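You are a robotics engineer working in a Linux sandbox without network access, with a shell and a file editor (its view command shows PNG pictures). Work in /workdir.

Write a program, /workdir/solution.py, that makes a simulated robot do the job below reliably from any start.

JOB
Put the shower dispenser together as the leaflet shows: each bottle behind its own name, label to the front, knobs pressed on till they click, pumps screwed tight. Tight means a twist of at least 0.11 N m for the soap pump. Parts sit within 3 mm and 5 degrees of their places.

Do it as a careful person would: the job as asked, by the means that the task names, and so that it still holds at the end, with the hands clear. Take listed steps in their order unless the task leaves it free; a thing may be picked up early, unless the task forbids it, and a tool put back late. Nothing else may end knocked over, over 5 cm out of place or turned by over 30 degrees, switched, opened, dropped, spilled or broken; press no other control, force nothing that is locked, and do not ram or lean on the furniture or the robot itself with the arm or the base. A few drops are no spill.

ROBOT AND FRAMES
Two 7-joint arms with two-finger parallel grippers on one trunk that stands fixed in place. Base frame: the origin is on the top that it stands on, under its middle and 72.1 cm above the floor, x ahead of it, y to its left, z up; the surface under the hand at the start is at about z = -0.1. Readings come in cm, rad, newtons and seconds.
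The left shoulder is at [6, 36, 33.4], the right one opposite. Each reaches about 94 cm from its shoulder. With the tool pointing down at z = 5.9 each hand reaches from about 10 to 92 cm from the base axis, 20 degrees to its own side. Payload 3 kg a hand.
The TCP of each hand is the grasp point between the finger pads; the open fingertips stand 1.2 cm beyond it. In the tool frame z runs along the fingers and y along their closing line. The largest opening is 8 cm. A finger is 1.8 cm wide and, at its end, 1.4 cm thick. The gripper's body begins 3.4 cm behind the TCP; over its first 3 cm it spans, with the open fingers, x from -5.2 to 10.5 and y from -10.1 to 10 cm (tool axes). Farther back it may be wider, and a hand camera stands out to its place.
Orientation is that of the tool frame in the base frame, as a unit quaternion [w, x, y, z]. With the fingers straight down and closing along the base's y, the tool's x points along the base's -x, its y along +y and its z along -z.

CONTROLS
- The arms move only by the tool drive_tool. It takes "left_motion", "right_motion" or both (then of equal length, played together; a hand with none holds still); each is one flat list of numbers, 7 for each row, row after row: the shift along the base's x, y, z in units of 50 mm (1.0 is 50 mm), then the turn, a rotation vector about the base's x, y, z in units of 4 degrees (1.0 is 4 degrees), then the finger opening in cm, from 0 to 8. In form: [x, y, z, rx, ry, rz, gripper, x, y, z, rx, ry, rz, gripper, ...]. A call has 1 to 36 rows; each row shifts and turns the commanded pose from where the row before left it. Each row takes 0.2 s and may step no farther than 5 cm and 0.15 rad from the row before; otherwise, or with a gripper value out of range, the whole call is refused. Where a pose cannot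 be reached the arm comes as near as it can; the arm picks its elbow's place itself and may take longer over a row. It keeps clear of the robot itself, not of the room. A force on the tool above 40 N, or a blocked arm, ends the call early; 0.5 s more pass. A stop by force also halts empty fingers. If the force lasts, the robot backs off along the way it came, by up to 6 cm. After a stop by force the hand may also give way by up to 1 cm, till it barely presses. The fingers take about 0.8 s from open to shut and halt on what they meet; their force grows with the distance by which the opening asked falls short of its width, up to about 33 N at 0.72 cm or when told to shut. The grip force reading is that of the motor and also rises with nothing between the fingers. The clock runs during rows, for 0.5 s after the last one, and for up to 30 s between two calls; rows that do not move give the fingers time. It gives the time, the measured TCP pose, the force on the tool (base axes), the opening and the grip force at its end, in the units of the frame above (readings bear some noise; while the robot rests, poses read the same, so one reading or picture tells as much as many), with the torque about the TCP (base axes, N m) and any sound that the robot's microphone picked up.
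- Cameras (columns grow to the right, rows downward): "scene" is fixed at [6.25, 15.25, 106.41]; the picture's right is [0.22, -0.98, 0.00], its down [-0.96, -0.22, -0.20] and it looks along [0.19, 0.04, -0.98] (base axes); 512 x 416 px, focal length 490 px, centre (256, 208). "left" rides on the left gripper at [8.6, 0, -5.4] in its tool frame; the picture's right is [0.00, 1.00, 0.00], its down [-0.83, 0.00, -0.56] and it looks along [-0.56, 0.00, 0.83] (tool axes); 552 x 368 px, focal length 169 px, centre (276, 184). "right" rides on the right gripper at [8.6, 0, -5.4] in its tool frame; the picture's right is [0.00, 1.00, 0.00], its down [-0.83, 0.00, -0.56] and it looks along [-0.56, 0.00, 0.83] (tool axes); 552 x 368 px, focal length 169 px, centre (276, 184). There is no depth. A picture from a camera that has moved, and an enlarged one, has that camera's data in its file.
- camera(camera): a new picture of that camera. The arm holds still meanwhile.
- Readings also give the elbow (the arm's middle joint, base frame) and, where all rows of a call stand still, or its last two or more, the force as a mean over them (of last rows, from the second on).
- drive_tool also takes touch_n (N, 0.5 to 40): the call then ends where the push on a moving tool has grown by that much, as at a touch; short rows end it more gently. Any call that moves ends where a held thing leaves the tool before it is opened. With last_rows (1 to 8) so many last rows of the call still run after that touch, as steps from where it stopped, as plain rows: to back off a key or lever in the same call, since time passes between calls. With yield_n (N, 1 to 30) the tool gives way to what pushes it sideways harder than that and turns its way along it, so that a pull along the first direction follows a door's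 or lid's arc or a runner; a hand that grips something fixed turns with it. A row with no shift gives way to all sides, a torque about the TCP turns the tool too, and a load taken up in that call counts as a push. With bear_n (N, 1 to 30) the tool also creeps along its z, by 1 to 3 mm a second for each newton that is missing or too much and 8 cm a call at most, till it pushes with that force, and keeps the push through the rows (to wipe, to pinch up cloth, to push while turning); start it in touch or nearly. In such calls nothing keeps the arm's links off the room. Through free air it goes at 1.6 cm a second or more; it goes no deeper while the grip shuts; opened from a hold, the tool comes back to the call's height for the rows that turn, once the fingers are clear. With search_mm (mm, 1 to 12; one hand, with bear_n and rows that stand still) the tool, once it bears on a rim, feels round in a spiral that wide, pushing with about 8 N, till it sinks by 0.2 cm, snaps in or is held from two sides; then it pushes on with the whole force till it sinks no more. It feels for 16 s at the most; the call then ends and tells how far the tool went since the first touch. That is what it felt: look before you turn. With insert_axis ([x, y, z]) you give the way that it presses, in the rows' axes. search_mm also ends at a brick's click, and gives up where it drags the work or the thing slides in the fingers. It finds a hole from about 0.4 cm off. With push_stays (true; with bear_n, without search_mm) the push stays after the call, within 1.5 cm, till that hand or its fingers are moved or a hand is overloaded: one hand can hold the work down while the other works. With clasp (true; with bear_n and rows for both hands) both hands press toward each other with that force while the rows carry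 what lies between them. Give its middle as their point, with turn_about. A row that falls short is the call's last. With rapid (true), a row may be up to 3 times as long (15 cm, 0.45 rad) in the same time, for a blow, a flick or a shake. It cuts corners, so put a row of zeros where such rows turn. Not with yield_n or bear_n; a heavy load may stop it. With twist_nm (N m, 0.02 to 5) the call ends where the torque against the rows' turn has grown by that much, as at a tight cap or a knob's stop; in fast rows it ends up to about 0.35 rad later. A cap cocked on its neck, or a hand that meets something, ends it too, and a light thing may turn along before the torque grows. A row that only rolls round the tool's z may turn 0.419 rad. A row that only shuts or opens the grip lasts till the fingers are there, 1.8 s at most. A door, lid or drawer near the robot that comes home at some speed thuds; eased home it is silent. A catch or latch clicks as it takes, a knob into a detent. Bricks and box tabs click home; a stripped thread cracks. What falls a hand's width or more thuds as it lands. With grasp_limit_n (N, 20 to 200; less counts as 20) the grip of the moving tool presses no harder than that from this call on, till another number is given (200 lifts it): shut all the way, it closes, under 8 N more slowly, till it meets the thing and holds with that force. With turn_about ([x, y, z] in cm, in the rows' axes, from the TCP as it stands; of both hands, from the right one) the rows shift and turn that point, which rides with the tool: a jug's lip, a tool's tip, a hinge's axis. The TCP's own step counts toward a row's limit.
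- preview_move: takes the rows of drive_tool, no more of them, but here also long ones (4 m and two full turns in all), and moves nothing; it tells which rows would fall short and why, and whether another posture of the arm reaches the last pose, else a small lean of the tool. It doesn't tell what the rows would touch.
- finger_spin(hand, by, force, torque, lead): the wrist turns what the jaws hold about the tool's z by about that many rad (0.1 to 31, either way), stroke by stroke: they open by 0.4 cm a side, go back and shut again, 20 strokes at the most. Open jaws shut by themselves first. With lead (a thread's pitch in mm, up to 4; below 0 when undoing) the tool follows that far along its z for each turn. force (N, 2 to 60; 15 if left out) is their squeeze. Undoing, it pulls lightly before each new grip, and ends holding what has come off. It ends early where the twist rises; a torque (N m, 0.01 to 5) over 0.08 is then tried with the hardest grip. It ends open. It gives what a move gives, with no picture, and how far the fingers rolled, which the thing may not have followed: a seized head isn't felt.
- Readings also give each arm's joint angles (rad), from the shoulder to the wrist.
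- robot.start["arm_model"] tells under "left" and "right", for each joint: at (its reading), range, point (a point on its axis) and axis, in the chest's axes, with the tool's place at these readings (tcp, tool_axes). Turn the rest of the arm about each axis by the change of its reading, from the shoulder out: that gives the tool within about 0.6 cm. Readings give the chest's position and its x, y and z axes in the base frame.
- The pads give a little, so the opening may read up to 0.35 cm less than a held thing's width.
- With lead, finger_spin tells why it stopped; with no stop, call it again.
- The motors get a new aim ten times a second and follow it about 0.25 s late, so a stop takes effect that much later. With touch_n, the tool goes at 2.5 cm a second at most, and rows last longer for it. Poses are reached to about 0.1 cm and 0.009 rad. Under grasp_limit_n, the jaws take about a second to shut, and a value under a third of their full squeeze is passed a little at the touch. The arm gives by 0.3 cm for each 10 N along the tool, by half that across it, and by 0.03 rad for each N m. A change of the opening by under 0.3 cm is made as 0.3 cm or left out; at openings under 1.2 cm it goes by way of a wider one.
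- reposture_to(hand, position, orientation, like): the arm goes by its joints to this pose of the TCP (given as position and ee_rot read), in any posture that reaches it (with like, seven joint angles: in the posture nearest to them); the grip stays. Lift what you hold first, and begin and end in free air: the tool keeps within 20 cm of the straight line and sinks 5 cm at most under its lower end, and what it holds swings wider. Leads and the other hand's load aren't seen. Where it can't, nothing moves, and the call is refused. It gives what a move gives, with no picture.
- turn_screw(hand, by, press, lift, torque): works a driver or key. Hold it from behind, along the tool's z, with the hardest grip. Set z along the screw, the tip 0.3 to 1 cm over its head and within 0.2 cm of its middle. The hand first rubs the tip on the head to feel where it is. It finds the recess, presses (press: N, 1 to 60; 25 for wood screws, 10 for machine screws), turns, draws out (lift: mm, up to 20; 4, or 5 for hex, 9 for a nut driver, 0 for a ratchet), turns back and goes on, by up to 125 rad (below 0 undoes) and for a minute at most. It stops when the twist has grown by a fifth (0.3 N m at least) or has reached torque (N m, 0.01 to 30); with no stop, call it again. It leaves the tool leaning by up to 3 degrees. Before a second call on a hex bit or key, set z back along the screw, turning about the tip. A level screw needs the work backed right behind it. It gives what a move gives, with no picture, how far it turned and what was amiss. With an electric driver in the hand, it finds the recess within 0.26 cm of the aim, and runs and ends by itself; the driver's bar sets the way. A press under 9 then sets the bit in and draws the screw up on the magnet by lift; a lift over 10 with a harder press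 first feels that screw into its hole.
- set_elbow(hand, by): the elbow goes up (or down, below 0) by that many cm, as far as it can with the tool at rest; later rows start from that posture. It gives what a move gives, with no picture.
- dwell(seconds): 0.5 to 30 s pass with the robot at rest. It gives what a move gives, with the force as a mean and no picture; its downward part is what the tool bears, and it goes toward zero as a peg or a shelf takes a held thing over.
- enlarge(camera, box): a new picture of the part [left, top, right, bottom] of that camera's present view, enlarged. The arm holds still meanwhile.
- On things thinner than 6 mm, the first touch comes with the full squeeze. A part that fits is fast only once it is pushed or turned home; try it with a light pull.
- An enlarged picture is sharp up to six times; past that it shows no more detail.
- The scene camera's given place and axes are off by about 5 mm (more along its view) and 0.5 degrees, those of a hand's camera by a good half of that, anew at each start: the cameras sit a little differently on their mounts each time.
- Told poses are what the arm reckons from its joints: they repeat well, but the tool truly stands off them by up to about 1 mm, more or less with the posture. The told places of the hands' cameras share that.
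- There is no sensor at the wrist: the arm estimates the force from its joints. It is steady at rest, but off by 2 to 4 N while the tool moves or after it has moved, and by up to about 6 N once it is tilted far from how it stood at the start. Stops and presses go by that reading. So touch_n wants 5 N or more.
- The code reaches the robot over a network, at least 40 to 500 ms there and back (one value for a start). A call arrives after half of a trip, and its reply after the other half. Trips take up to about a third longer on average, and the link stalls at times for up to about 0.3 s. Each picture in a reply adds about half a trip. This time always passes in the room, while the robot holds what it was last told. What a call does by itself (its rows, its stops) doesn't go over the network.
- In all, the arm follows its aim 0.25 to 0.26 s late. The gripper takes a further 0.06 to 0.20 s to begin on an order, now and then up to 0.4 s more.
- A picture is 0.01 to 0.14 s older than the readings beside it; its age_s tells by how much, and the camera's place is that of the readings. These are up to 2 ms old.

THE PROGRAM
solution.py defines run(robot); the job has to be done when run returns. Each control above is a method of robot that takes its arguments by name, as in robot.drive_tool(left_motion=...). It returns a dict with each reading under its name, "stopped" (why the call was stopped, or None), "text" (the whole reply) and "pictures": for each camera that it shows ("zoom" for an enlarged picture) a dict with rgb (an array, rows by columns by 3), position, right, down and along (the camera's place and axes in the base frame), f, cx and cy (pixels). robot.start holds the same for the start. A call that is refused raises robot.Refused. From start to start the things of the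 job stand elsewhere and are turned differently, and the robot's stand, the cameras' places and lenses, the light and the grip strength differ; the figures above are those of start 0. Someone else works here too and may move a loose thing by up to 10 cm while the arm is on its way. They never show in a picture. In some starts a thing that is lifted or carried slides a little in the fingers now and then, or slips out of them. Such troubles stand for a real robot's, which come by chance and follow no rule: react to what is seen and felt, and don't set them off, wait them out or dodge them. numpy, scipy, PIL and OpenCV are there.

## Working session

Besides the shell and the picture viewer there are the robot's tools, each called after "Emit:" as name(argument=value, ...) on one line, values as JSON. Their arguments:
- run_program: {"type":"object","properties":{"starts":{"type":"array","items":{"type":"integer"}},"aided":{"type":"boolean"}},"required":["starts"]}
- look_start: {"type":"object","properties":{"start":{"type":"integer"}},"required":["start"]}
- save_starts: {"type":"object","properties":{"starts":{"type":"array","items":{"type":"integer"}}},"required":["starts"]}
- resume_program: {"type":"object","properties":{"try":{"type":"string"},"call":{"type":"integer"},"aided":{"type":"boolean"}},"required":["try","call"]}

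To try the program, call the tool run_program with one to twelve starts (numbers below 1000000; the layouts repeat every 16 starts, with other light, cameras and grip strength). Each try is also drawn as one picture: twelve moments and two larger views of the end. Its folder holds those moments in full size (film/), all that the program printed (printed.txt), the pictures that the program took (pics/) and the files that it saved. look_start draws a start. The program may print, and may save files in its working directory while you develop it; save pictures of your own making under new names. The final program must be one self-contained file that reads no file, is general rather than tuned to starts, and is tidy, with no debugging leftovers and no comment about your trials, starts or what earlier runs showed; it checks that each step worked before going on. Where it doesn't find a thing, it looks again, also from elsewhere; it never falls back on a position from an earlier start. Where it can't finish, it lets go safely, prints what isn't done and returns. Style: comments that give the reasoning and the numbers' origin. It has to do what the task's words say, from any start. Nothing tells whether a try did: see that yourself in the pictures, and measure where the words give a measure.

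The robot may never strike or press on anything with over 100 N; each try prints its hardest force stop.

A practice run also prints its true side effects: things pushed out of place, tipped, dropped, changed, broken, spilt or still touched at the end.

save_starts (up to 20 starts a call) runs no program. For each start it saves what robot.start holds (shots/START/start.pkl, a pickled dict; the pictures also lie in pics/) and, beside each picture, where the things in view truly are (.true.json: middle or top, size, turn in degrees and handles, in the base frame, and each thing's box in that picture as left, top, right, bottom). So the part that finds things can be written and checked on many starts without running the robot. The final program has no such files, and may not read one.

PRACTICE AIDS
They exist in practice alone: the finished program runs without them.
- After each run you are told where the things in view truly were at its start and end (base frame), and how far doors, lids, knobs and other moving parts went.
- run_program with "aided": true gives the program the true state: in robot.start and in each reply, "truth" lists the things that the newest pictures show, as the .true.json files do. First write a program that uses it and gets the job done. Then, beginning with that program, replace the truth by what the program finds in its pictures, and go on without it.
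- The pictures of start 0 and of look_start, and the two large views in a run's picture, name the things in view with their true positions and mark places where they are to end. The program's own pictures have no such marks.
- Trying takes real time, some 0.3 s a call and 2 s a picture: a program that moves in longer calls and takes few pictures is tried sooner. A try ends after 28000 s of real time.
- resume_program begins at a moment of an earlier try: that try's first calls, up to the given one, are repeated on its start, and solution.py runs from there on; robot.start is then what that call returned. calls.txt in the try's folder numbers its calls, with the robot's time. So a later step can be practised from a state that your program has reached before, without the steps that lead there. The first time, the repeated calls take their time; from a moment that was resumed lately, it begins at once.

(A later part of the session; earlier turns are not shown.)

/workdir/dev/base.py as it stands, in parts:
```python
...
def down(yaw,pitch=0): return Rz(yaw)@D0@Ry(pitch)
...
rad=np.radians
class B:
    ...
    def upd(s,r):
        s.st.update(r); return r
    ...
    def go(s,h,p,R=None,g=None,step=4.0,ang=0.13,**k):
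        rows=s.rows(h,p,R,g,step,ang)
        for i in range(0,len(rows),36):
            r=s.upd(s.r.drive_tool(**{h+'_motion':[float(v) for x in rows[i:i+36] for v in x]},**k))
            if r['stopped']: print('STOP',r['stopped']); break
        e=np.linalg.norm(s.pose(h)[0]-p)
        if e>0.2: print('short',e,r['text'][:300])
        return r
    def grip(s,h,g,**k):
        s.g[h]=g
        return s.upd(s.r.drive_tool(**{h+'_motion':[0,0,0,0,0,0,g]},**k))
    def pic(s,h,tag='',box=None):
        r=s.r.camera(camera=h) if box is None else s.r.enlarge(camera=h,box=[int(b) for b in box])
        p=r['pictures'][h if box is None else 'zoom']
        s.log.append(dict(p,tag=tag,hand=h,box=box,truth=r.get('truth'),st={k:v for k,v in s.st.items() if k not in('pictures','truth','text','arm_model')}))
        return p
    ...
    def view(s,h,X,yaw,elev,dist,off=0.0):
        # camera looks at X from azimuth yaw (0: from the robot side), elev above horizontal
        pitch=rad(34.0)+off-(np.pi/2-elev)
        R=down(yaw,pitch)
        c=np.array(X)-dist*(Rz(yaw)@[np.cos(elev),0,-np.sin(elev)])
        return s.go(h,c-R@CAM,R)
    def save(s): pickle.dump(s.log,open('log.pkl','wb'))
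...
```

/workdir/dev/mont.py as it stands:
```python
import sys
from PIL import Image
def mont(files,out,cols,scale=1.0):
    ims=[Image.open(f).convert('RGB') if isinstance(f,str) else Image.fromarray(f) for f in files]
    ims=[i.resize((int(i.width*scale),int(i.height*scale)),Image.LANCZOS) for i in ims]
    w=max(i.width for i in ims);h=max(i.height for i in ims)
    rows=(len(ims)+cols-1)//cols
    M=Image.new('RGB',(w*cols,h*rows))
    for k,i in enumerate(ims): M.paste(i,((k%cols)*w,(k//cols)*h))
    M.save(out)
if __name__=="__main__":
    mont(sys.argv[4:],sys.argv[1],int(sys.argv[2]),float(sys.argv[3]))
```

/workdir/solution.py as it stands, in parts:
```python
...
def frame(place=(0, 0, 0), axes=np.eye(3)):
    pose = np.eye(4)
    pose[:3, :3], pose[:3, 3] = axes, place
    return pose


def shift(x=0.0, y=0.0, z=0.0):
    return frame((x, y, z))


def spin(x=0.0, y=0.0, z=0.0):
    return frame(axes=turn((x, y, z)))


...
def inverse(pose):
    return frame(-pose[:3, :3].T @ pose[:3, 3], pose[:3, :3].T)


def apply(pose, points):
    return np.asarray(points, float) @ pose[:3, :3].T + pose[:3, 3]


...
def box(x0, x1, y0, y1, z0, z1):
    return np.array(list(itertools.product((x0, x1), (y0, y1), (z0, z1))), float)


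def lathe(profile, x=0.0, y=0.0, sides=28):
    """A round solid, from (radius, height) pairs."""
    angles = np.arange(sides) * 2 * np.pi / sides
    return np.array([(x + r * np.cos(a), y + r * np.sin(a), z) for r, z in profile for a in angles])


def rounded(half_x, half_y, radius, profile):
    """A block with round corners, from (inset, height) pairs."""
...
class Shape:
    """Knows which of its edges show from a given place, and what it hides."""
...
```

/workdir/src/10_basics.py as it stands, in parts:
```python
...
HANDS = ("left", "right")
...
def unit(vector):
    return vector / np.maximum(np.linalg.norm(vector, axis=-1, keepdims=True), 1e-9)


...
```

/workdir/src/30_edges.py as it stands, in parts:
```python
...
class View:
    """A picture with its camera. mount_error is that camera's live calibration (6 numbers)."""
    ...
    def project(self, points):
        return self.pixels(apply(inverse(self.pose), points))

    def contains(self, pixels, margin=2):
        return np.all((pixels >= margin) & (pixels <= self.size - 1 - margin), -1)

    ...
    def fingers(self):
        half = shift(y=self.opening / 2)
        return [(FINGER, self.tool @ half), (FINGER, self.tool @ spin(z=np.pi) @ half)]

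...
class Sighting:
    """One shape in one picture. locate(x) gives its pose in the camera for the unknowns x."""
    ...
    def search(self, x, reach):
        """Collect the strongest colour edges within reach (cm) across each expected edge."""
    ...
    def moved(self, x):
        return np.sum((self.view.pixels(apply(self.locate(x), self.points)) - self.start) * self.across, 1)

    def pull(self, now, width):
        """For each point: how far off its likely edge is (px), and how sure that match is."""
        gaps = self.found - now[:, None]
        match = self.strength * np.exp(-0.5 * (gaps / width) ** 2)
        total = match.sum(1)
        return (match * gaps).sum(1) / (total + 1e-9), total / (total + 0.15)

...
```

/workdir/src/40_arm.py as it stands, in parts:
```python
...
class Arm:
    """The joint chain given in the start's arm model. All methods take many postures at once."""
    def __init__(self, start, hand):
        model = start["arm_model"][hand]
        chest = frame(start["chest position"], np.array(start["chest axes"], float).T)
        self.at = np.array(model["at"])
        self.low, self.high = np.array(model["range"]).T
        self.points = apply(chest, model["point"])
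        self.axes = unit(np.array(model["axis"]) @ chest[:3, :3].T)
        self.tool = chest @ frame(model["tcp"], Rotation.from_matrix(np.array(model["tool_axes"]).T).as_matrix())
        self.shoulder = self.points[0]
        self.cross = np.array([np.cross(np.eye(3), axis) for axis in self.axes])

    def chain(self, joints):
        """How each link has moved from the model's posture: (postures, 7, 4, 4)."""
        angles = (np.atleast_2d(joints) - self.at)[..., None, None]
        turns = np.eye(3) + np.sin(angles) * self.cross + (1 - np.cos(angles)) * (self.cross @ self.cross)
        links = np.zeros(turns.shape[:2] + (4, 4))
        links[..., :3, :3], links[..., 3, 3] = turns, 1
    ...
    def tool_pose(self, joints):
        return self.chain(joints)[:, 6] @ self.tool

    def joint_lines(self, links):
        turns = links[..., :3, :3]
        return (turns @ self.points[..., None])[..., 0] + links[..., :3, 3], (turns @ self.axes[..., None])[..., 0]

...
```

View /workdir/tmp/a.png

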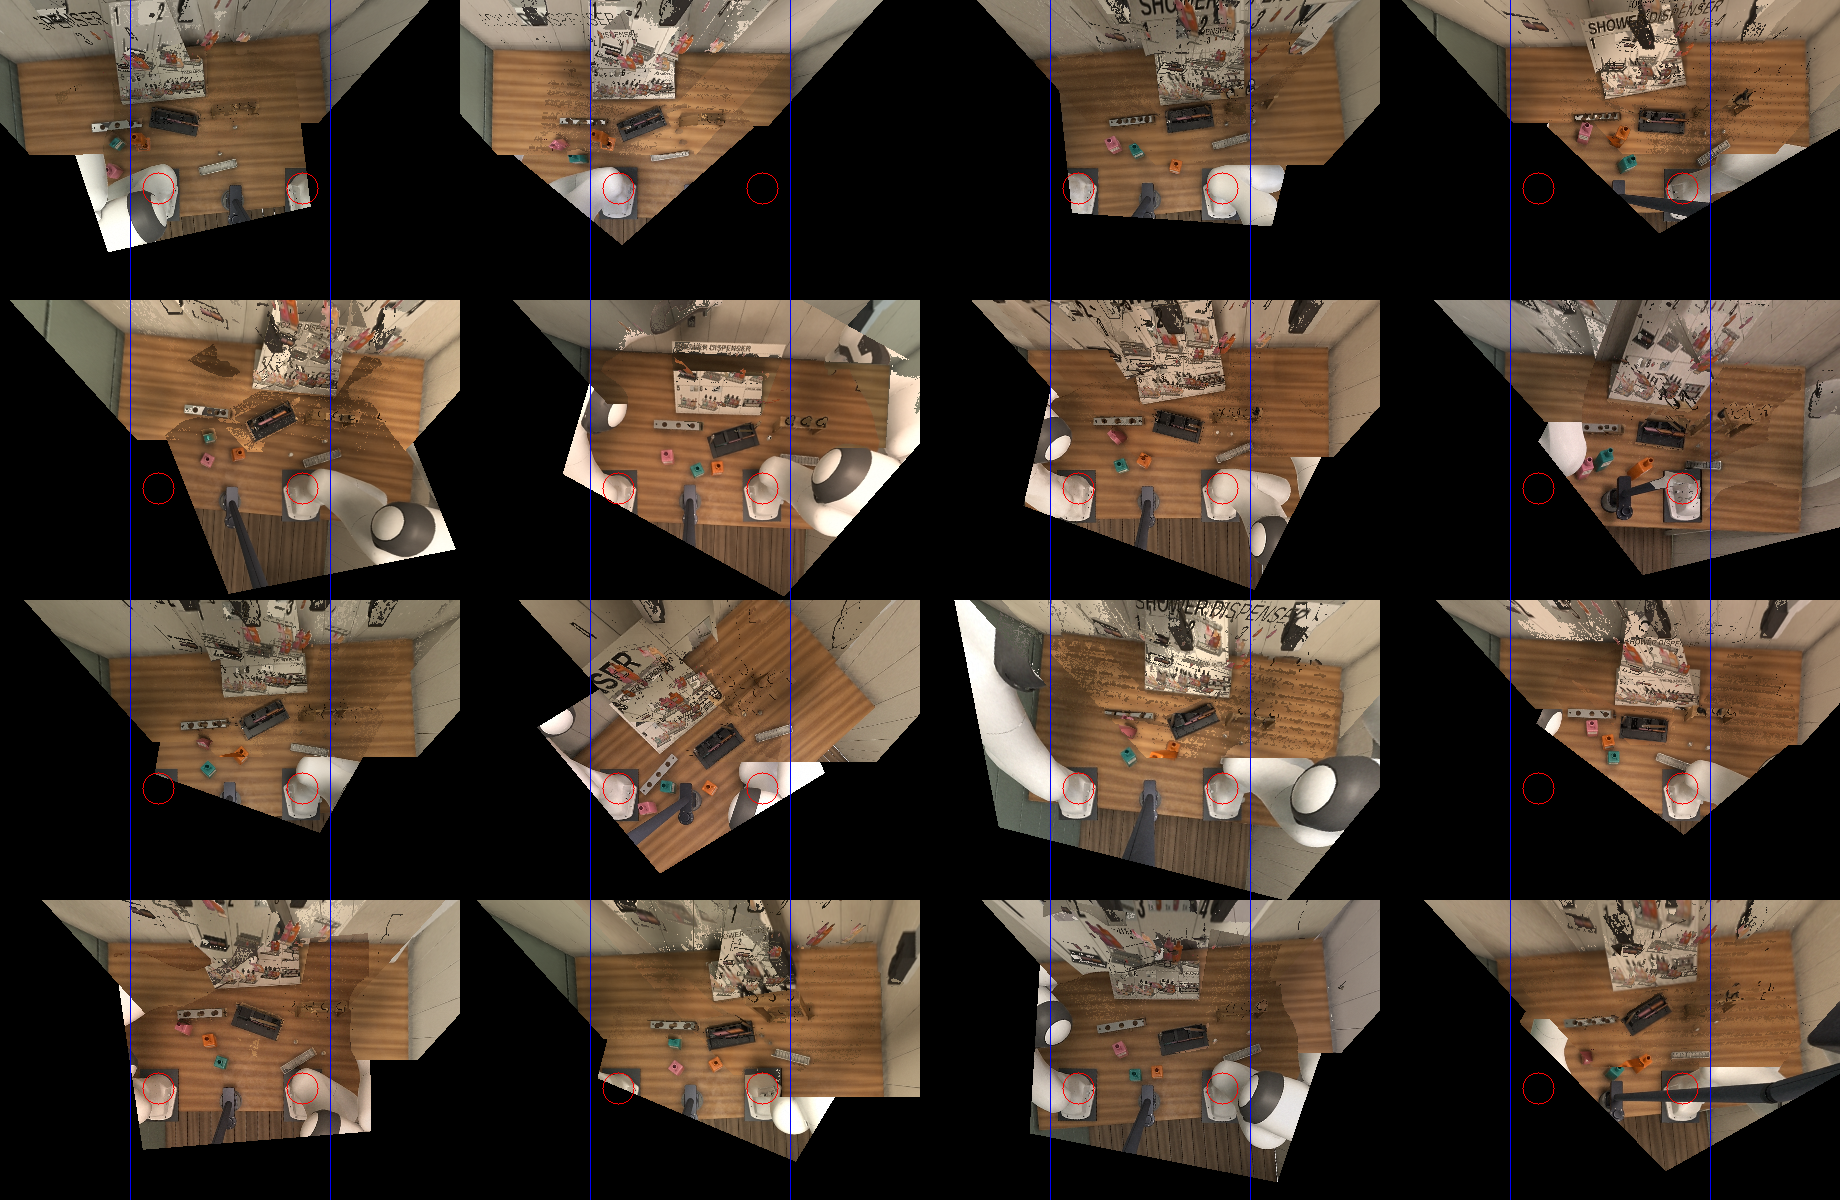

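```bash
cd /workdir
cat > src/20_parts.py <<'E'
# ---------------------------------------------------------------------------
# The parts. Sizes (cm) are measured from calibrated close-up pictures.
# A part's origin is under its middle, x runs along it and -y is its front.
# ---------------------------------------------------------------------------

FLOOR = 0.6                 # the caddy's base plate
ROW_Y = 2.25                # the line of pockets and posts
PITCH = 6.8                 # from pocket to pocket
POST_X = 10.8
SHOULDER = 9.6              # of posts and seated bottles: the bar lies on it
BAR_THICK = 0.8
BAR_REST = 0.9              # height of the wooden rest that the bar comes on
BOTTLE_HIGH = 11.9
DISH_Y = -2.85
RACK_HIGH = 9.4             # the pumps' collars stand on the rack's top
PUMP_TOP = 4.5              # above the collar's lower rim, which is the pump's origin
TUBE = 8.8                  # below it

CADDY = Shape([
    box(-12, 12, -5.55, 5.55, 0, 0.55),
    box(-9.8, 9.8, -0.77, -0.43, 0.3, 4.1),
    box(-9.8, 9.8, 4.95, 5.25, 0.3, 4.75),
    box(-9.7, 9.7, -5.15, -4.95, 0.3, 1.0),
    *[solid for s in (1, -1) for solid in (
        box(s * 2.7, s * 4.1, -0.5, 5.0, 0.3, 3.45),
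        box(s * 9.5, s * 9.79, -0.5, 5.0, 0.3, 3.45),
        box(s * 9.5, s * 9.69, -5.0, -0.6, 0.3, 1.0),
        lathe([(0.6, 0.3), (0.6, SHOULDER)], s * POST_X, ROW_Y, 20),
        lathe([(0.4, 9), (0.4, 11.65), (0.26, 11.95)], s * POST_X, ROW_Y, 20))]], 0.5)
# Openings are drawn as thin lids, which gives their rims as edges.
DISH = Shape([rounded(9.4, 2.0, 0.5, [(0.2, 0), (0, 0.4), (0, 1.4), (0.1, 1.5)]),
              rounded(9.08, 1.68, 0.2, [(0, 1.45), (0, 1.501)])])
BOTTLE = Shape([rounded(2.6, 2.6, 0.5, [(0.49, 0), (0.25, 0.07), (0.07, 0.25), (0, 0.5),
                                        (0, 8.5), (0.07, 8.75), (0.25, 8.93), (0.49, 9)]),
                lathe([(1.2, 8.5), (1.2, 11.8), (1.1, BOTTLE_HIGH)]),
                lathe([(0.89, 11.85), (0.89, BOTTLE_HIGH + 0.001)])], 0.25)
BAR = Shape([box(-12, 12, -2, 2, 0, BAR_THICK),
             *[lathe([(r, 0.75), (r, BAR_THICK + 0.001)], x)
               for x, r in ((-POST_X, 0.46), (-PITCH, 1.29), (0, 1.29), (PITCH, 1.29), (POST_X, 0.46))]])
KNOB = Shape([lathe([(0.95, 0), (0.95, 1.55), (0.8, 1.83), (0.4, 2.0)])], 0.12)
PUMP = Shape([lathe([(1.6, 0), (1.6, 1.8), (1.42, 2.1)]),
              lathe([(0.44, 1), (0.44, 3.6)]),
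              lathe([(1.15, 3.3), (1.15, 4.4), (1.06, PUMP_TOP)]),
              box(-0.39, 0.39, -3.58, -0.5, 3.75, 4.3),
              lathe([(0.25, -TUBE), (0.25, 1)], sides=12)], 0.2)
RACK = Shape([box(-10.5, 10.5, -2.1, 2.1, 8.5, RACK_HIGH),
              box(-10.49, -9.5, -2.09, 2.09, 0, 9), box(9.5, 10.49, -2.09, 2.09, 0, 9)], 0.6)
LEAFLET = Shape([np.array([(x, y, z) for x in (-21, 21)
                           for y, z in ((-9.65, 0.2), (-9.3, 0), (9.3, 26.5), (9.65, 26.3))])], 1.5)

# One finger, from its pad's face (y = 0) outward, in tool axes: dark pad, metal tip, shank.
FINGER = Shape([
    np.array([(s * x, y, z) for s in (1, -1) for x, y, z in (
        (0.88, 0.05, -0.33), (1.09, 0.88, -0.5), (0.88, 0.05, 1.0), (0.7, 0.05, 1.32), (0.4, 0.05, 1.42),
        (1.09, 0.88, 0.95), (0.85, 0.88, 1.2))]),
    np.array([(s * x, y, z) for s in (1, -1) for x, y, z in (
        (1.08, 0.8, -0.49), (1.08, 1.34, -0.49), (1.08, 0.8, 0.95), (1.08, 1.34, 0.85), (0.85, 1.3, 1.15))]),
    np.array([(s * x, y, z) for s in (1, -1) for x, y, z in (
        (1.07, 0.74, -0.51), (1.07, 1.48, -0.51), (1.07, 1.9, -2.4), (1.07, 2.65, -2.4),
        (1.07, 1.9, -3.6), (1.07, 2.65, -3.6))])], 0.08)
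PALM = Shape([box(-2.2, 2.2, -30, 30, -9, -3.55)], 9)


E
cat > src/45_room.py <<'E'
# ---------------------------------------------------------------------------
# What is in the way
# ---------------------------------------------------------------------------

# Balls (link, x, y, z, radius) that cover an arm of this make, from its shoulder, all joints at zero.
ARM_BALLS = np.array([
    (0, 0, -7.5, 0, 6), (0, 0, -2, 0, 6.5), (1, 0, 2, 0, 6.5), (1, 0, 7.5, 0, 6), (1, 0, 3, 7, 6.5),
    (1, 0, 0, 13, 6.2), (1, 0, 0, 18, 6), (2, 0, 0, 22, 6), (2, 3, 2, 27, 6), (2, 8.2, 6, 31.6, 5.6),
    (2, 8.2, 2, 31.6, 5.8), (3, 8.2, -2, 31.6, 5.8), (3, 8.2, -6, 31.6, 5.6), (3, 2, -1, 37, 6),
    (3, 0, 0, 42, 6), (4, 0, 0, 48, 6), (4, 0, 4.5, 52, 5), (4, 0, 8, 57, 3.6), (4, 0, 9, 62, 3.6),
    (4, 0, 8, 70, 5.4), (4, 0, 3, 70, 5.4), (5, 0, -1, 70, 5.4), (5, -8.8, 0, 65.5, 5.2),
    (5, -8.8, 0, 71, 5.2), (6, -8.8, 0, 77.5, 5)])
# The same for the hand (x, y, z, radius in the tool frame): the body's underside, its bulk, the camera.
HAND_BALLS = np.array(
    [(x, y, -4.7, 1.3) for x in (-1.1, 1.1) for y in np.linspace(-8.9, 8.9, 11)]
    + [(0, y, -7.6, 3.3) for y in np.linspace(-7.2, 7.2, 5)]
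    + [(-3.6, 0, -6.5, 1.8), (4.5, 0, -7.5, 2.2), (7, 0, -8, 2.2)]
    + [(9.2, y, z, 1.9) for y in (-1, 1) for z in (-5.6, -7.4)])
FINGER_BALLS = np.array([(x, y, z, 0.45) for x in (-0.62, 0.62) for y in (0.45, 0.95) for z in (0.75, 0)]
                        + [(x, y, z, 0.7) for x in (-0.45, 0.45) for y, z in ((1.3, -1), (1.9, -1.9), (2.1, -2.9))])
# The robot's own fixed parts: the arms' feet and first links, and the scene camera's foot and boom.
FOOT = Shape([rounded(11.4, 9.5, 7, [(0, 0), (0, 5)]) - (4.1, 0, 0),
              rounded(10, 7.2, 7, [(0, 0), (0, 14)]) - (3.3, 0, 0), lathe([(6.2, 0), (6.2, 33)])], 9)
STAND = Shape([lathe([(6, 0), (6, 6)]), box(-12, 5, -3.5, 3.5, 0, 10)], 9)
BOOM = Shape([lathe([(2.4, 0), (2.4, 100)])], 50)
BOOM_POSE = shift(-2, 0, 8) @ spin(y=rad(-12))


class Blocks:
    """Shapes as round-cornered blocks, for measuring distances."""

    def __init__(self, placed):
        rows = []
        for shape, pose in placed:
            for solid in shape.solids:
                middle, half = (solid.max(0) + solid.min(0)) / 2, np.ptp(solid, axis=0) / 2
                radius = (half[:2].sum() - np.abs(solid - middle)[:, :2].sum(1).max()) / (2 - np.sqrt(2))
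                rows.append((inverse(pose @ frame(middle)), half, min(radius, *half[:2]), apply(pose, solid)))
        self.rows = [(back, half, radius, spots.min(0), spots.max(0)) for back, half, radius, spots in rows]

    def gap(self, centres, radii, far=6.0):
        """For each posture (first axis) the least gap between its balls and the blocks, up to far."""
        gaps = np.full(centres.shape[:2], far)
        reach = np.broadcast_to(radii, gaps.shape)
        x, y, z = np.ascontiguousarray(centres.transpose(2, 0, 1))
        wide = reach + far
        for back, half, radius, low, high in self.rows:
            near = (z - wide < high[2]) & (y - wide < high[1]) & (y + wide > low[1]) \
                & (x - wide < high[0]) & (x + wide > low[0])
            if near.any():
                out = np.abs(apply(back, centres[near])) - half + (radius, radius, 0)
                side = np.hypot(*np.maximum(out[:, :2], 0).T) + np.minimum(out[:, :2].max(1), 0) - radius
                distance = np.hypot(np.maximum(side, 0), np.maximum(out[:, 2], 0)) \
                    + np.minimum(np.maximum(side, out[:, 2]), 0)
                gaps[near] = np.minimum(gaps[near], distance - reach[near])
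        return gaps.min(1)


def carried(poses, balls):
    """Centres and radii of balls that ride on each of the poses."""
    return balls[:, :3] @ poses[:, :3, :3].transpose(0, 2, 1) + poses[:, None, :3, 3], balls[:, 3]


def finger_balls(opening):
    one = FINGER_BALLS + (0, opening / 2, 0, 0)
    return np.vstack([one, one * (1, -1, 1, 1)])


def ball_gap(one, other):
    distances = np.linalg.norm(one[0][:, :, None] - other[0][:, None], axis=3)
    return (distances - one[1][:, None] - other[1]).min((1, 2))


E
python3 - <<'E'
import re
s=open('/workdir/src/40_arm.py').read()
s=s.replace('''in self.axes])

''','''in self.axes])
        self.ball_links = ARM_BALLS[:, 0].astype(int)
        upright = self.chain(np.zeros(7))[0]
        self.ball_centres = np.array([apply(inverse(upright[link]), self.shoulder + ball[1:4])
                                      for link, ball in zip(self.ball_links, ARM_BALLS)])

''',1)
s=s.replace('''    def joint_lines''','''    def balls(self, joints):
        links = self.chain(joints)[:, self.ball_links]
        return (links[..., :3, :3] @ self.ball_centres[..., None])[..., 0] + links[..., :3, 3], ARM_BALLS[:, 4]

    def joint_lines''',1)
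open('/workdir/src/40_arm.py','w').write(s)
E
cat > dev/lib.py <<'E'
import sys,glob,pickle,json,os,time
sys.path.insert(0,'/workdir/dev')
for _f in sorted(glob.glob('/workdir/src/*.py')): exec(compile(open(_f).read(),_f,'exec'))
from mont import mont
np.set_printoptions(precision=3,suppress=True,linewidth=180)
def draw(ss,x,scale=1):
    ims={}
    for s in ss:
        im=ims.setdefault(id(s.view),cv2.resize(s.view.rgb,None,fx=scale,fy=scale));s.search(x,0)
        if len(s.points)==0: continue
        su=s.pull(s.moved(x),1.2)[1]
        for p,q in zip(s.start,su): cv2.circle(im,tuple((((p+.5)*scale-.5)*8).astype(int)),6,(0,255,0) if q>.4 else (0,80,255),-1,cv2.LINE_AA,3)
    return list(ims.values())
def overlay(v,placed,scale=1):
    return draw([Sighting(v,sh,lambda x,T=T:inverse(v.pose)@T) for sh,T in placed],None,scale)[0]
def shot(s):
    st=pickle.load(open(f'/workdir/shots/{s}/start.pkl','rb'));T={}
    for d in os.listdir('/workdir/shots'):
      if int(d)%16==s%16:
        for c in ('scene','left','right'):
            for t in json.load(open(f'/workdir/shots/{d}/pics/000_{c}.true.json'))['things']: T[(t['name'],tuple(t['centre']))]=t
    return st,list(T.values())
E
cat dev/base.py > solution.py; cat >> solution.py <<'E'
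def run(robot):
    b=B(robot)
    b.go('left',[50,0,35],down(0))
    p=robot.start['pictures']['scene']
    for y in (1.1,-.45,-2.0):
        b.go('left',[42,-8,25],down(y)); X=np.array([42,-8,32])-p['position']
        u=256+p['f']*(X@p['right'])/(X@p['along']);v=208+p['f']*(X@p['down'])/(X@p['along'])
        b.upd(robot.dwell(seconds=.5));b.pic('scene','hand',[u-80,max(v-65,0),u+80,v+65])
    for g in (8,5,2):
        b.grip('left',g); p_,R=b.pose('left');b.upd(robot.dwell(seconds=.5))
        b.pic('left','finger',[276,216,426,316]);b.pic('left','finger',[126,216,276,316]);b.pic('left','finger')
    b.save()
E
```

```text
(no output)
```

Emit:
run_program(starts=[7], aided=true)

```text
start 7: the program ran to its end; ended at 29 s after 25 calls; force stops 0; side effects: none; picture: runs/007_start7/film.png
truly, at the start (base frame, cm): dispenser caddy middle [33.5, -24.8, 5.2], turned -98.0 degrees; drip dish middle [17.9, -46.3, -0.1], turned -94.0 degrees; shampoo bottle middle [18.1, 6.4, 5.1], turned -72.0 degrees; conditioner bottle middle [14.1, 15.3, 5.1], turned -76.0 degrees; body wash bottle middle [13.9, -10.7, 5.1], turned -60.0 degrees; locking bar middle [36.3, 6.3, 0.5], turned -92.0 degrees; lock knob middle [28.1, -43.2, 0.2], turned -92.0 degrees; lock knob middle [24.5, -52.4, 0.2], turned -115.0 degrees; soap pump middle [34.6, -43.7, 6.4], turned -92.0 degrees; soap pump middle [34.4, -50.7, 6.4], turned -92.0 degrees; soap pump middle [34.2, -57.7, 6.4], turned -92.0 degrees; leaflet middle [58.3, -19.9, 12.4], turned -97.0 degrees
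truly, at the end (base frame, cm): dispenser caddy middle [33.5, -24.8, 5.2], turned -98.0 degrees; drip dish middle [17.9, -46.3, -0.1], turned -94.0 degrees; shampoo bottle middle [18.1, 6.4, 5.1], turned -72.0 degrees; conditioner bottle middle [14.1, 15.3, 5.1], turned -76.0 degrees; body wash bottle middle [13.9, -10.7, 5.1], turned -60.0 degrees; locking bar middle [36.3, 6.3, 0.5], turned -92.0 degrees; lock knob middle [28.1, -43.2, 0.2], turned -92.0 degrees; lock knob middle [24.5, -52.4, 0.2], turned -115.0 degrees; soap pump middle [34.6, -43.7, 6.4], turned -92.0 degrees; soap pump middle [34.4, -50.7, 6.4], turned -92.0 degrees; soap pump middle [34.2, -57.7, 6.4], turned -92.0 degrees; leaflet middle [58.3, -19.9, 12.4], turned -97.0 degrees
```

```bash
cd /workdir; cat > dev/t1.py <<'E'
from lib import *
L=pickle.load(open(sorted(glob.glob('runs/*start7'))[-1]+'/log.pkl','rb'));st,T=shot(7)
ims=[]
def circ(v,im,c,r,col):
    for p,q in zip(c,r):
        d=apply(inverse(v.pose),p)[2]
        if d>10: cv2.circle(im,tuple(v.project(p).astype(int)),int(q*v.f/d),col,1)
for l in L[:3]:
    v=View(l,'scene',np.zeros(6));A=Arm(st,'left');q=l['st']['left_joint angles'];im=v.rgb.copy()
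    c,r=A.balls(q);circ(v,im,c[0],r,(255,0,0));c,r=carried(A.tool_pose(q),np.vstack([HAND_BALLS,finger_balls(8)]));circ(v,im,c[0],r,(0,255,0));ims.append(im)
for s in (7,15,10):
    st,T=shot(s);v=View(st['pictures']['scene'],'scene',np.zeros(6));t=[t for t in T if t['name']=='leaflet'][0]
    im=overlay(v,[(Shape(sh.solids,1),P) for sh,P in[(FOOT,shift(6,-36)),(FOOT,shift(6,36)),(STAND,shift()),(BOOM,BOOM_POSE),(LEAFLET,shift(*t['centre'][:2],-.8)@spin(z=rad(t['yaw'])))]])
    for h in HANDS:
        c,r=Arm(st,h).balls(st[h+'_joint angles']);circ(v,im,c[0],r,(255,0,0))
    ims.append(im)
cal=np.zeros(6)
for l in (L[3],L[5],L[9]):
    v=View(l,'left',cal,l['st']['left_gripper_width']);ims.append(overlay(v,v.fingers()))
mont(ims,'tmp/a.png',3)
E
python3 dev/t1.py
```

```text
(no output)
```

View /workdir/tmp/a.png

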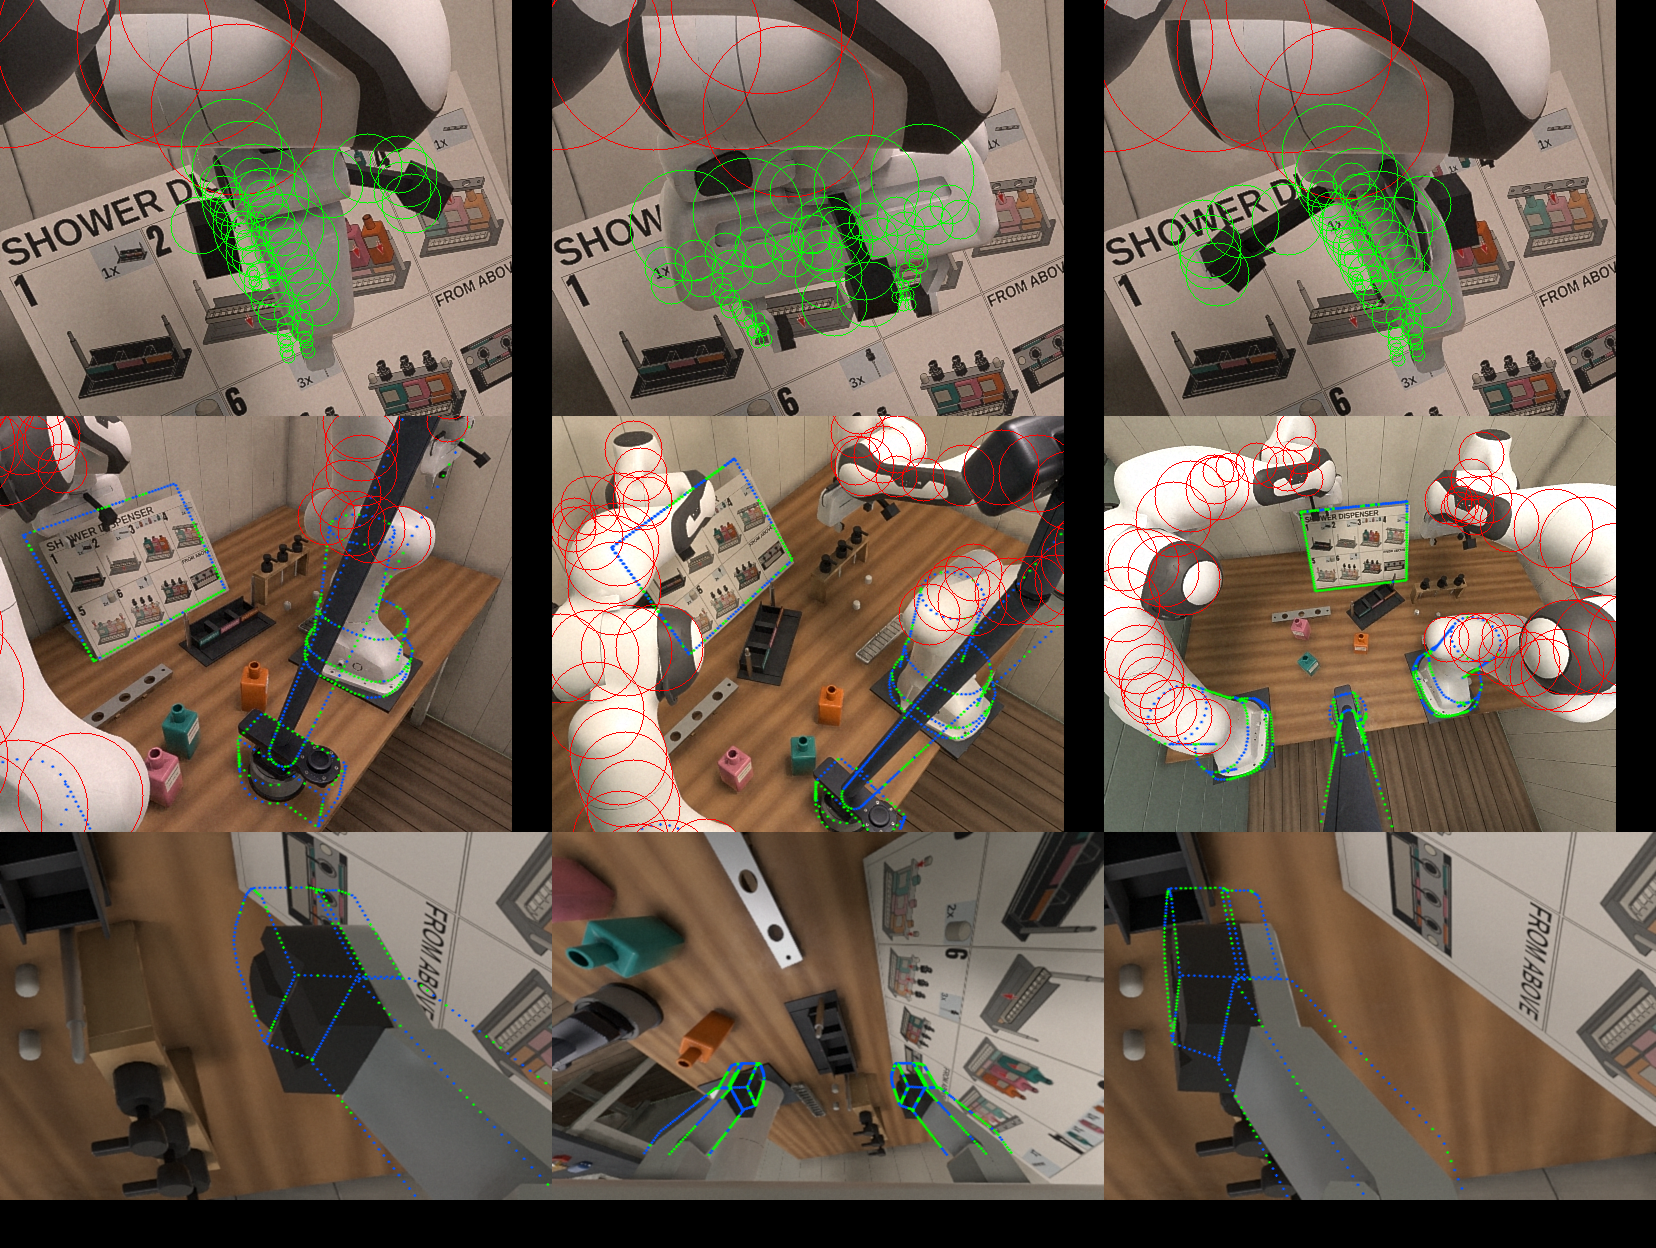

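Emit:
save_starts(starts=[200,201,202,203,204,205,206,207,208,209,210,211,212,213,214,215,224,225,240,241])

```text
shots/200: start.pkl, pics/000_scene.true.json, pics/000_right.true.json, pics/000_left.true.json
shots/201: start.pkl, pics/000_scene.true.json, pics/000_right.true.json, pics/000_left.true.json
shots/202: start.pkl, pics/000_scene.true.json, pics/000_right.true.json, pics/000_left.true.json
shots/203: start.pkl, pics/000_scene.true.json, pics/000_right.true.json, pics/000_left.true.json
shots/204: start.pkl, pics/000_scene.true.json, pics/000_right.true.json, pics/000_left.true.json
shots/205: start.pkl, pics/000_scene.true.json, pics/000_right.true.json, pics/000_left.true.json
shots/206: start.pkl, pics/000_scene.true.json, pics/000_right.true.json, pics/000_left.true.json
shots/207: start.pkl, pics/000_scene.true.json, pics/000_right.true.json, pics/000_left.true.json
shots/208: start.pkl, pics/000_scene.true.json, pics/000_right.true.json, pics/000_left.true.json
shots/209: start.pkl, pics/000_scene.true.json, pics/000_right.true.json, pics/000_left.true.json
shots/210: start.pkl, pics/000_scene.true.json, pics/000_right.true.json, pics/000_left.true.json
shots/211: start.pkl, pics/000_scene.true.json, pics/000_right.true.json, pics/000_left.true.json
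shots/212: start.pkl, pics/000_scene.true.json, pics/000_right.true.json, pics/000_left.true.json
shots/213: start.pkl, pics/000_scene.true.json, pics/000_right.true.json, pics/000_left.true.json
shots/214: start.pkl, pics/000_scene.true.json, pics/000_right.true.json, pics/000_left.true.json
shots/215: start.pkl, pics/000_scene.true.json, pics/000_right.true.json, pics/000_left.true.json
shots/224: start.pkl, pics/000_scene.true.json, pics/000_right.true.json, pics/000_left.true.json
shots/225: start.pkl, pics/000_scene.true.json, pics/000_right.true.json, pics/000_left.true.json
shots/240: start.pkl, pics/000_scene.true.json, pics/000_right.true.json, pics/000_left.true.json
shots/241: start.pkl, pics/000_scene.true.json, pics/000_right.true.json, pics/000_left.true.json
```

```bash
cd /workdir; python3 - <<'E'
s=open('src/20_parts.py').read()
a=s.index('FINGER = ');b=s.index('PALM =')
s=s[:a]+'''FINGER = Shape([np.array([(s * x, y, z) for s in (1, -1) for x, y, z in corners]) for corners in (
    ((0.88, 0, -0.54), (1.09, 0.83, -0.71), (0.88, 0, 0.8), (0.7, 0, 1.11), (0.4, 0, 1.21),
     (1.09, 0.83, 0.74), (0.85, 0.83, 1.0)),
    ((1.08, 0.8, -0.7), (1.08, 1.29, -0.7), (1.08, 0.8, 0.74), (1.08, 1.29, 0.64), (0.85, 1.25, 0.95)),
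    ((1.07, 0.69, -0.72), (1.07, 1.43, -0.72), (1.07, 1.85, -2.6), (1.07, 2.6, -2.6),
     (1.07, 1.85, -3.7), (1.07, 2.6, -3.7)))], 0.08)
'''+s[b:]
open('src/20_parts.py','w').write(s)
s=open('src/45_room.py').read()
s=s.replace("[(-3.6, 0, -6.5, 1.8), (4.5, 0, -7.5, 2.2), (7, 0, -8, 2.2)]","[(-3.8, y, z, 1.8) for y in (-2, 0, 2) for z in (-5.6, -7.8)] + [(4.5, 0, -7.8, 1.6), (7, 0, -7.4, 1.6)]")
s=s.replace("[(9.2, y, z, 1.9) for y in (-1, 1) for z in (-5.6, -7.4)]","[(9.2, y, z, 1.6) for y in (-0.7, 0.7) for z in (-5.4, -6.8)]")
s=s.replace("box(-12, 5, -3.5, 3.5, 0, 10)","box(-12, 5, -3.5, 3.5, 0, 12.5)").replace("[(2.4, 0), (2.4, 100)]","[(2.6, 0), (2.6, 100)]").replace("shift(-2, 0, 8)","shift(-0.8, 0, 8)")
open('src/45_room.py','w').write(s)
E
cat > dev/col.py <<'E'
from lib import *
import collections
D=collections.defaultdict(list);W=[]
spots={'dispenser caddy':[(x,-3,.6) for x in(-7,0,7)]+[(x,2.2,.6) for x in(-7,0,7)],'drip dish':[(x,0,1) for x in(-5,0,5)],'locking bar':[(x,0,1.7) for x in(-3.4,3.4,9)],'lock knob':[(0,0,1.2)],'soap pump':[(0,1,11)],'leaflet':[(x,-8.5,1.5) for x in(-10,10)]}
for s in map(int,os.listdir('shots')):
    st,T=shot(s);z=[t['foot_top_z'][0] for t in T if t['name']=='leaflet'][0]
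    for c,p in st['pictures'].items():
        v=View(p,c,np.zeros(6));l=np.log(cv2.GaussianBlur(v.rgb,(0,0),.7)+np.float32(4))
        f=np.dstack([l.mean(2),l[...,0]-l[...,1],l[...,1]-l[...,2]])
        m=(f[...,1]>.2)&(f[...,2]>.2);w=np.median(f[m],0);W.append(w)
        balls=[Arm(st,h).balls(st[h+'_joint angles']) for h in HANDS];C=np.vstack([b[0][0] for b in balls])
        def add(n,P):
            px=v.project(P);e=v.pose[:3,3]
            for q,X in zip(px,P):
                if not v.contains(q,5) or (c!='scene' and q[1]>220): continue
                if c=='scene' and np.linalg.norm(np.cross(C-e,unit(X-e)),axis=1).min()<8: continue
                D[n].append(f[int(q[1]),int(q[0])]-w)
        for t in T: add(t['name'],apply(shift(*t['centre'][:2],z)@spin(z=rad(t['yaw'])),spots.get(t['name'],[(0,0,5),(1.5,1.5,8),(-1.5,-1.5,8)])))
        t=[t for t in T if t['name']=='leaflet'][0]
        add('wood',apply(shift(*t['centre'][:2],z)@spin(z=rad(t['yaw'])),[(x,y,0) for x in(-45,-35,35,50) for y in(-5,0,5)]))
print('wood abs',np.percentile(W,[0,5,50,95,100],axis=0).T)
for n,d in D.items(): print(n[:12].ljust(12),len(d),*np.percentile(d,[5,20,50,80,95],axis=0).T.round(2))
E
python3 dev/col.py
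```

```text
wood abs [[4.014 4.239 4.46  4.699 4.772]
 [0.262 0.293 0.341 0.405 0.427]
 [0.326 0.375 0.442 0.498 0.531]]
dispenser ca 2481 [-0.93 -0.74 -0.51 -0.33 -0.04] [-0.32 -0.3  -0.28 -0.26 -0.22] [-0.41 -0.39 -0.37 -0.34 -0.3 ]
drip dish    550 [0.06 0.25 0.45 0.6  0.68] [-0.27 -0.27 -0.26 -0.25 -0.24] [-0.34 -0.33 -0.31 -0.29 -0.27]
shampoo bott 560 [-0.65 -0.33 -0.07  0.13  0.28] [-1.36 -1.17 -1.01 -0.84 -0.36] [-0.36 -0.34 -0.32 -0.3  -0.26]
conditioner  492 [-0.45  0.24  0.39  0.48  0.59] [0.13 0.17 0.22 0.26 0.43] [-0.51 -0.49 -0.47 -0.45 -0.41]
body wash bo 678 [-0.7  -0.41 -0.05  0.19  0.36] [0.08 0.23 0.3  0.36 0.42] [-0.11  0.18  0.39  0.57  0.84]
locking bar  1081 [0.09 0.22 0.47 0.57 0.94] [-0.35 -0.33 -0.29 -0.27 -0.25] [-0.39 -0.37 -0.34 -0.31 -0.29]
lock knob    673 [-0.04  0.33  0.62  0.76  0.84] [-0.29 -0.27 -0.26 -0.2  -0.04] [-0.35 -0.33 -0.31 -0.23 -0.04]
soap pump    1061 [-1.61 -1.24 -0.97 -0.68 -0.18] [-0.28 -0.27 -0.23 -0.17 -0.1 ] [-0.38 -0.34 -0.3  -0.23 -0.09]
leaflet      1005 [0.2  0.44 0.6  0.71 0.81] [-0.26 -0.25 -0.25 -0.23 -0.22] [-0.33 -0.32 -0.3  -0.27 -0.25]
wood         1277 [-0.36 -0.22 -0.07  0.08  0.61] [-0.26 -0.01  0.01  0.03  0.04] [-0.32 -0.01  0.02  0.05  0.08]
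```

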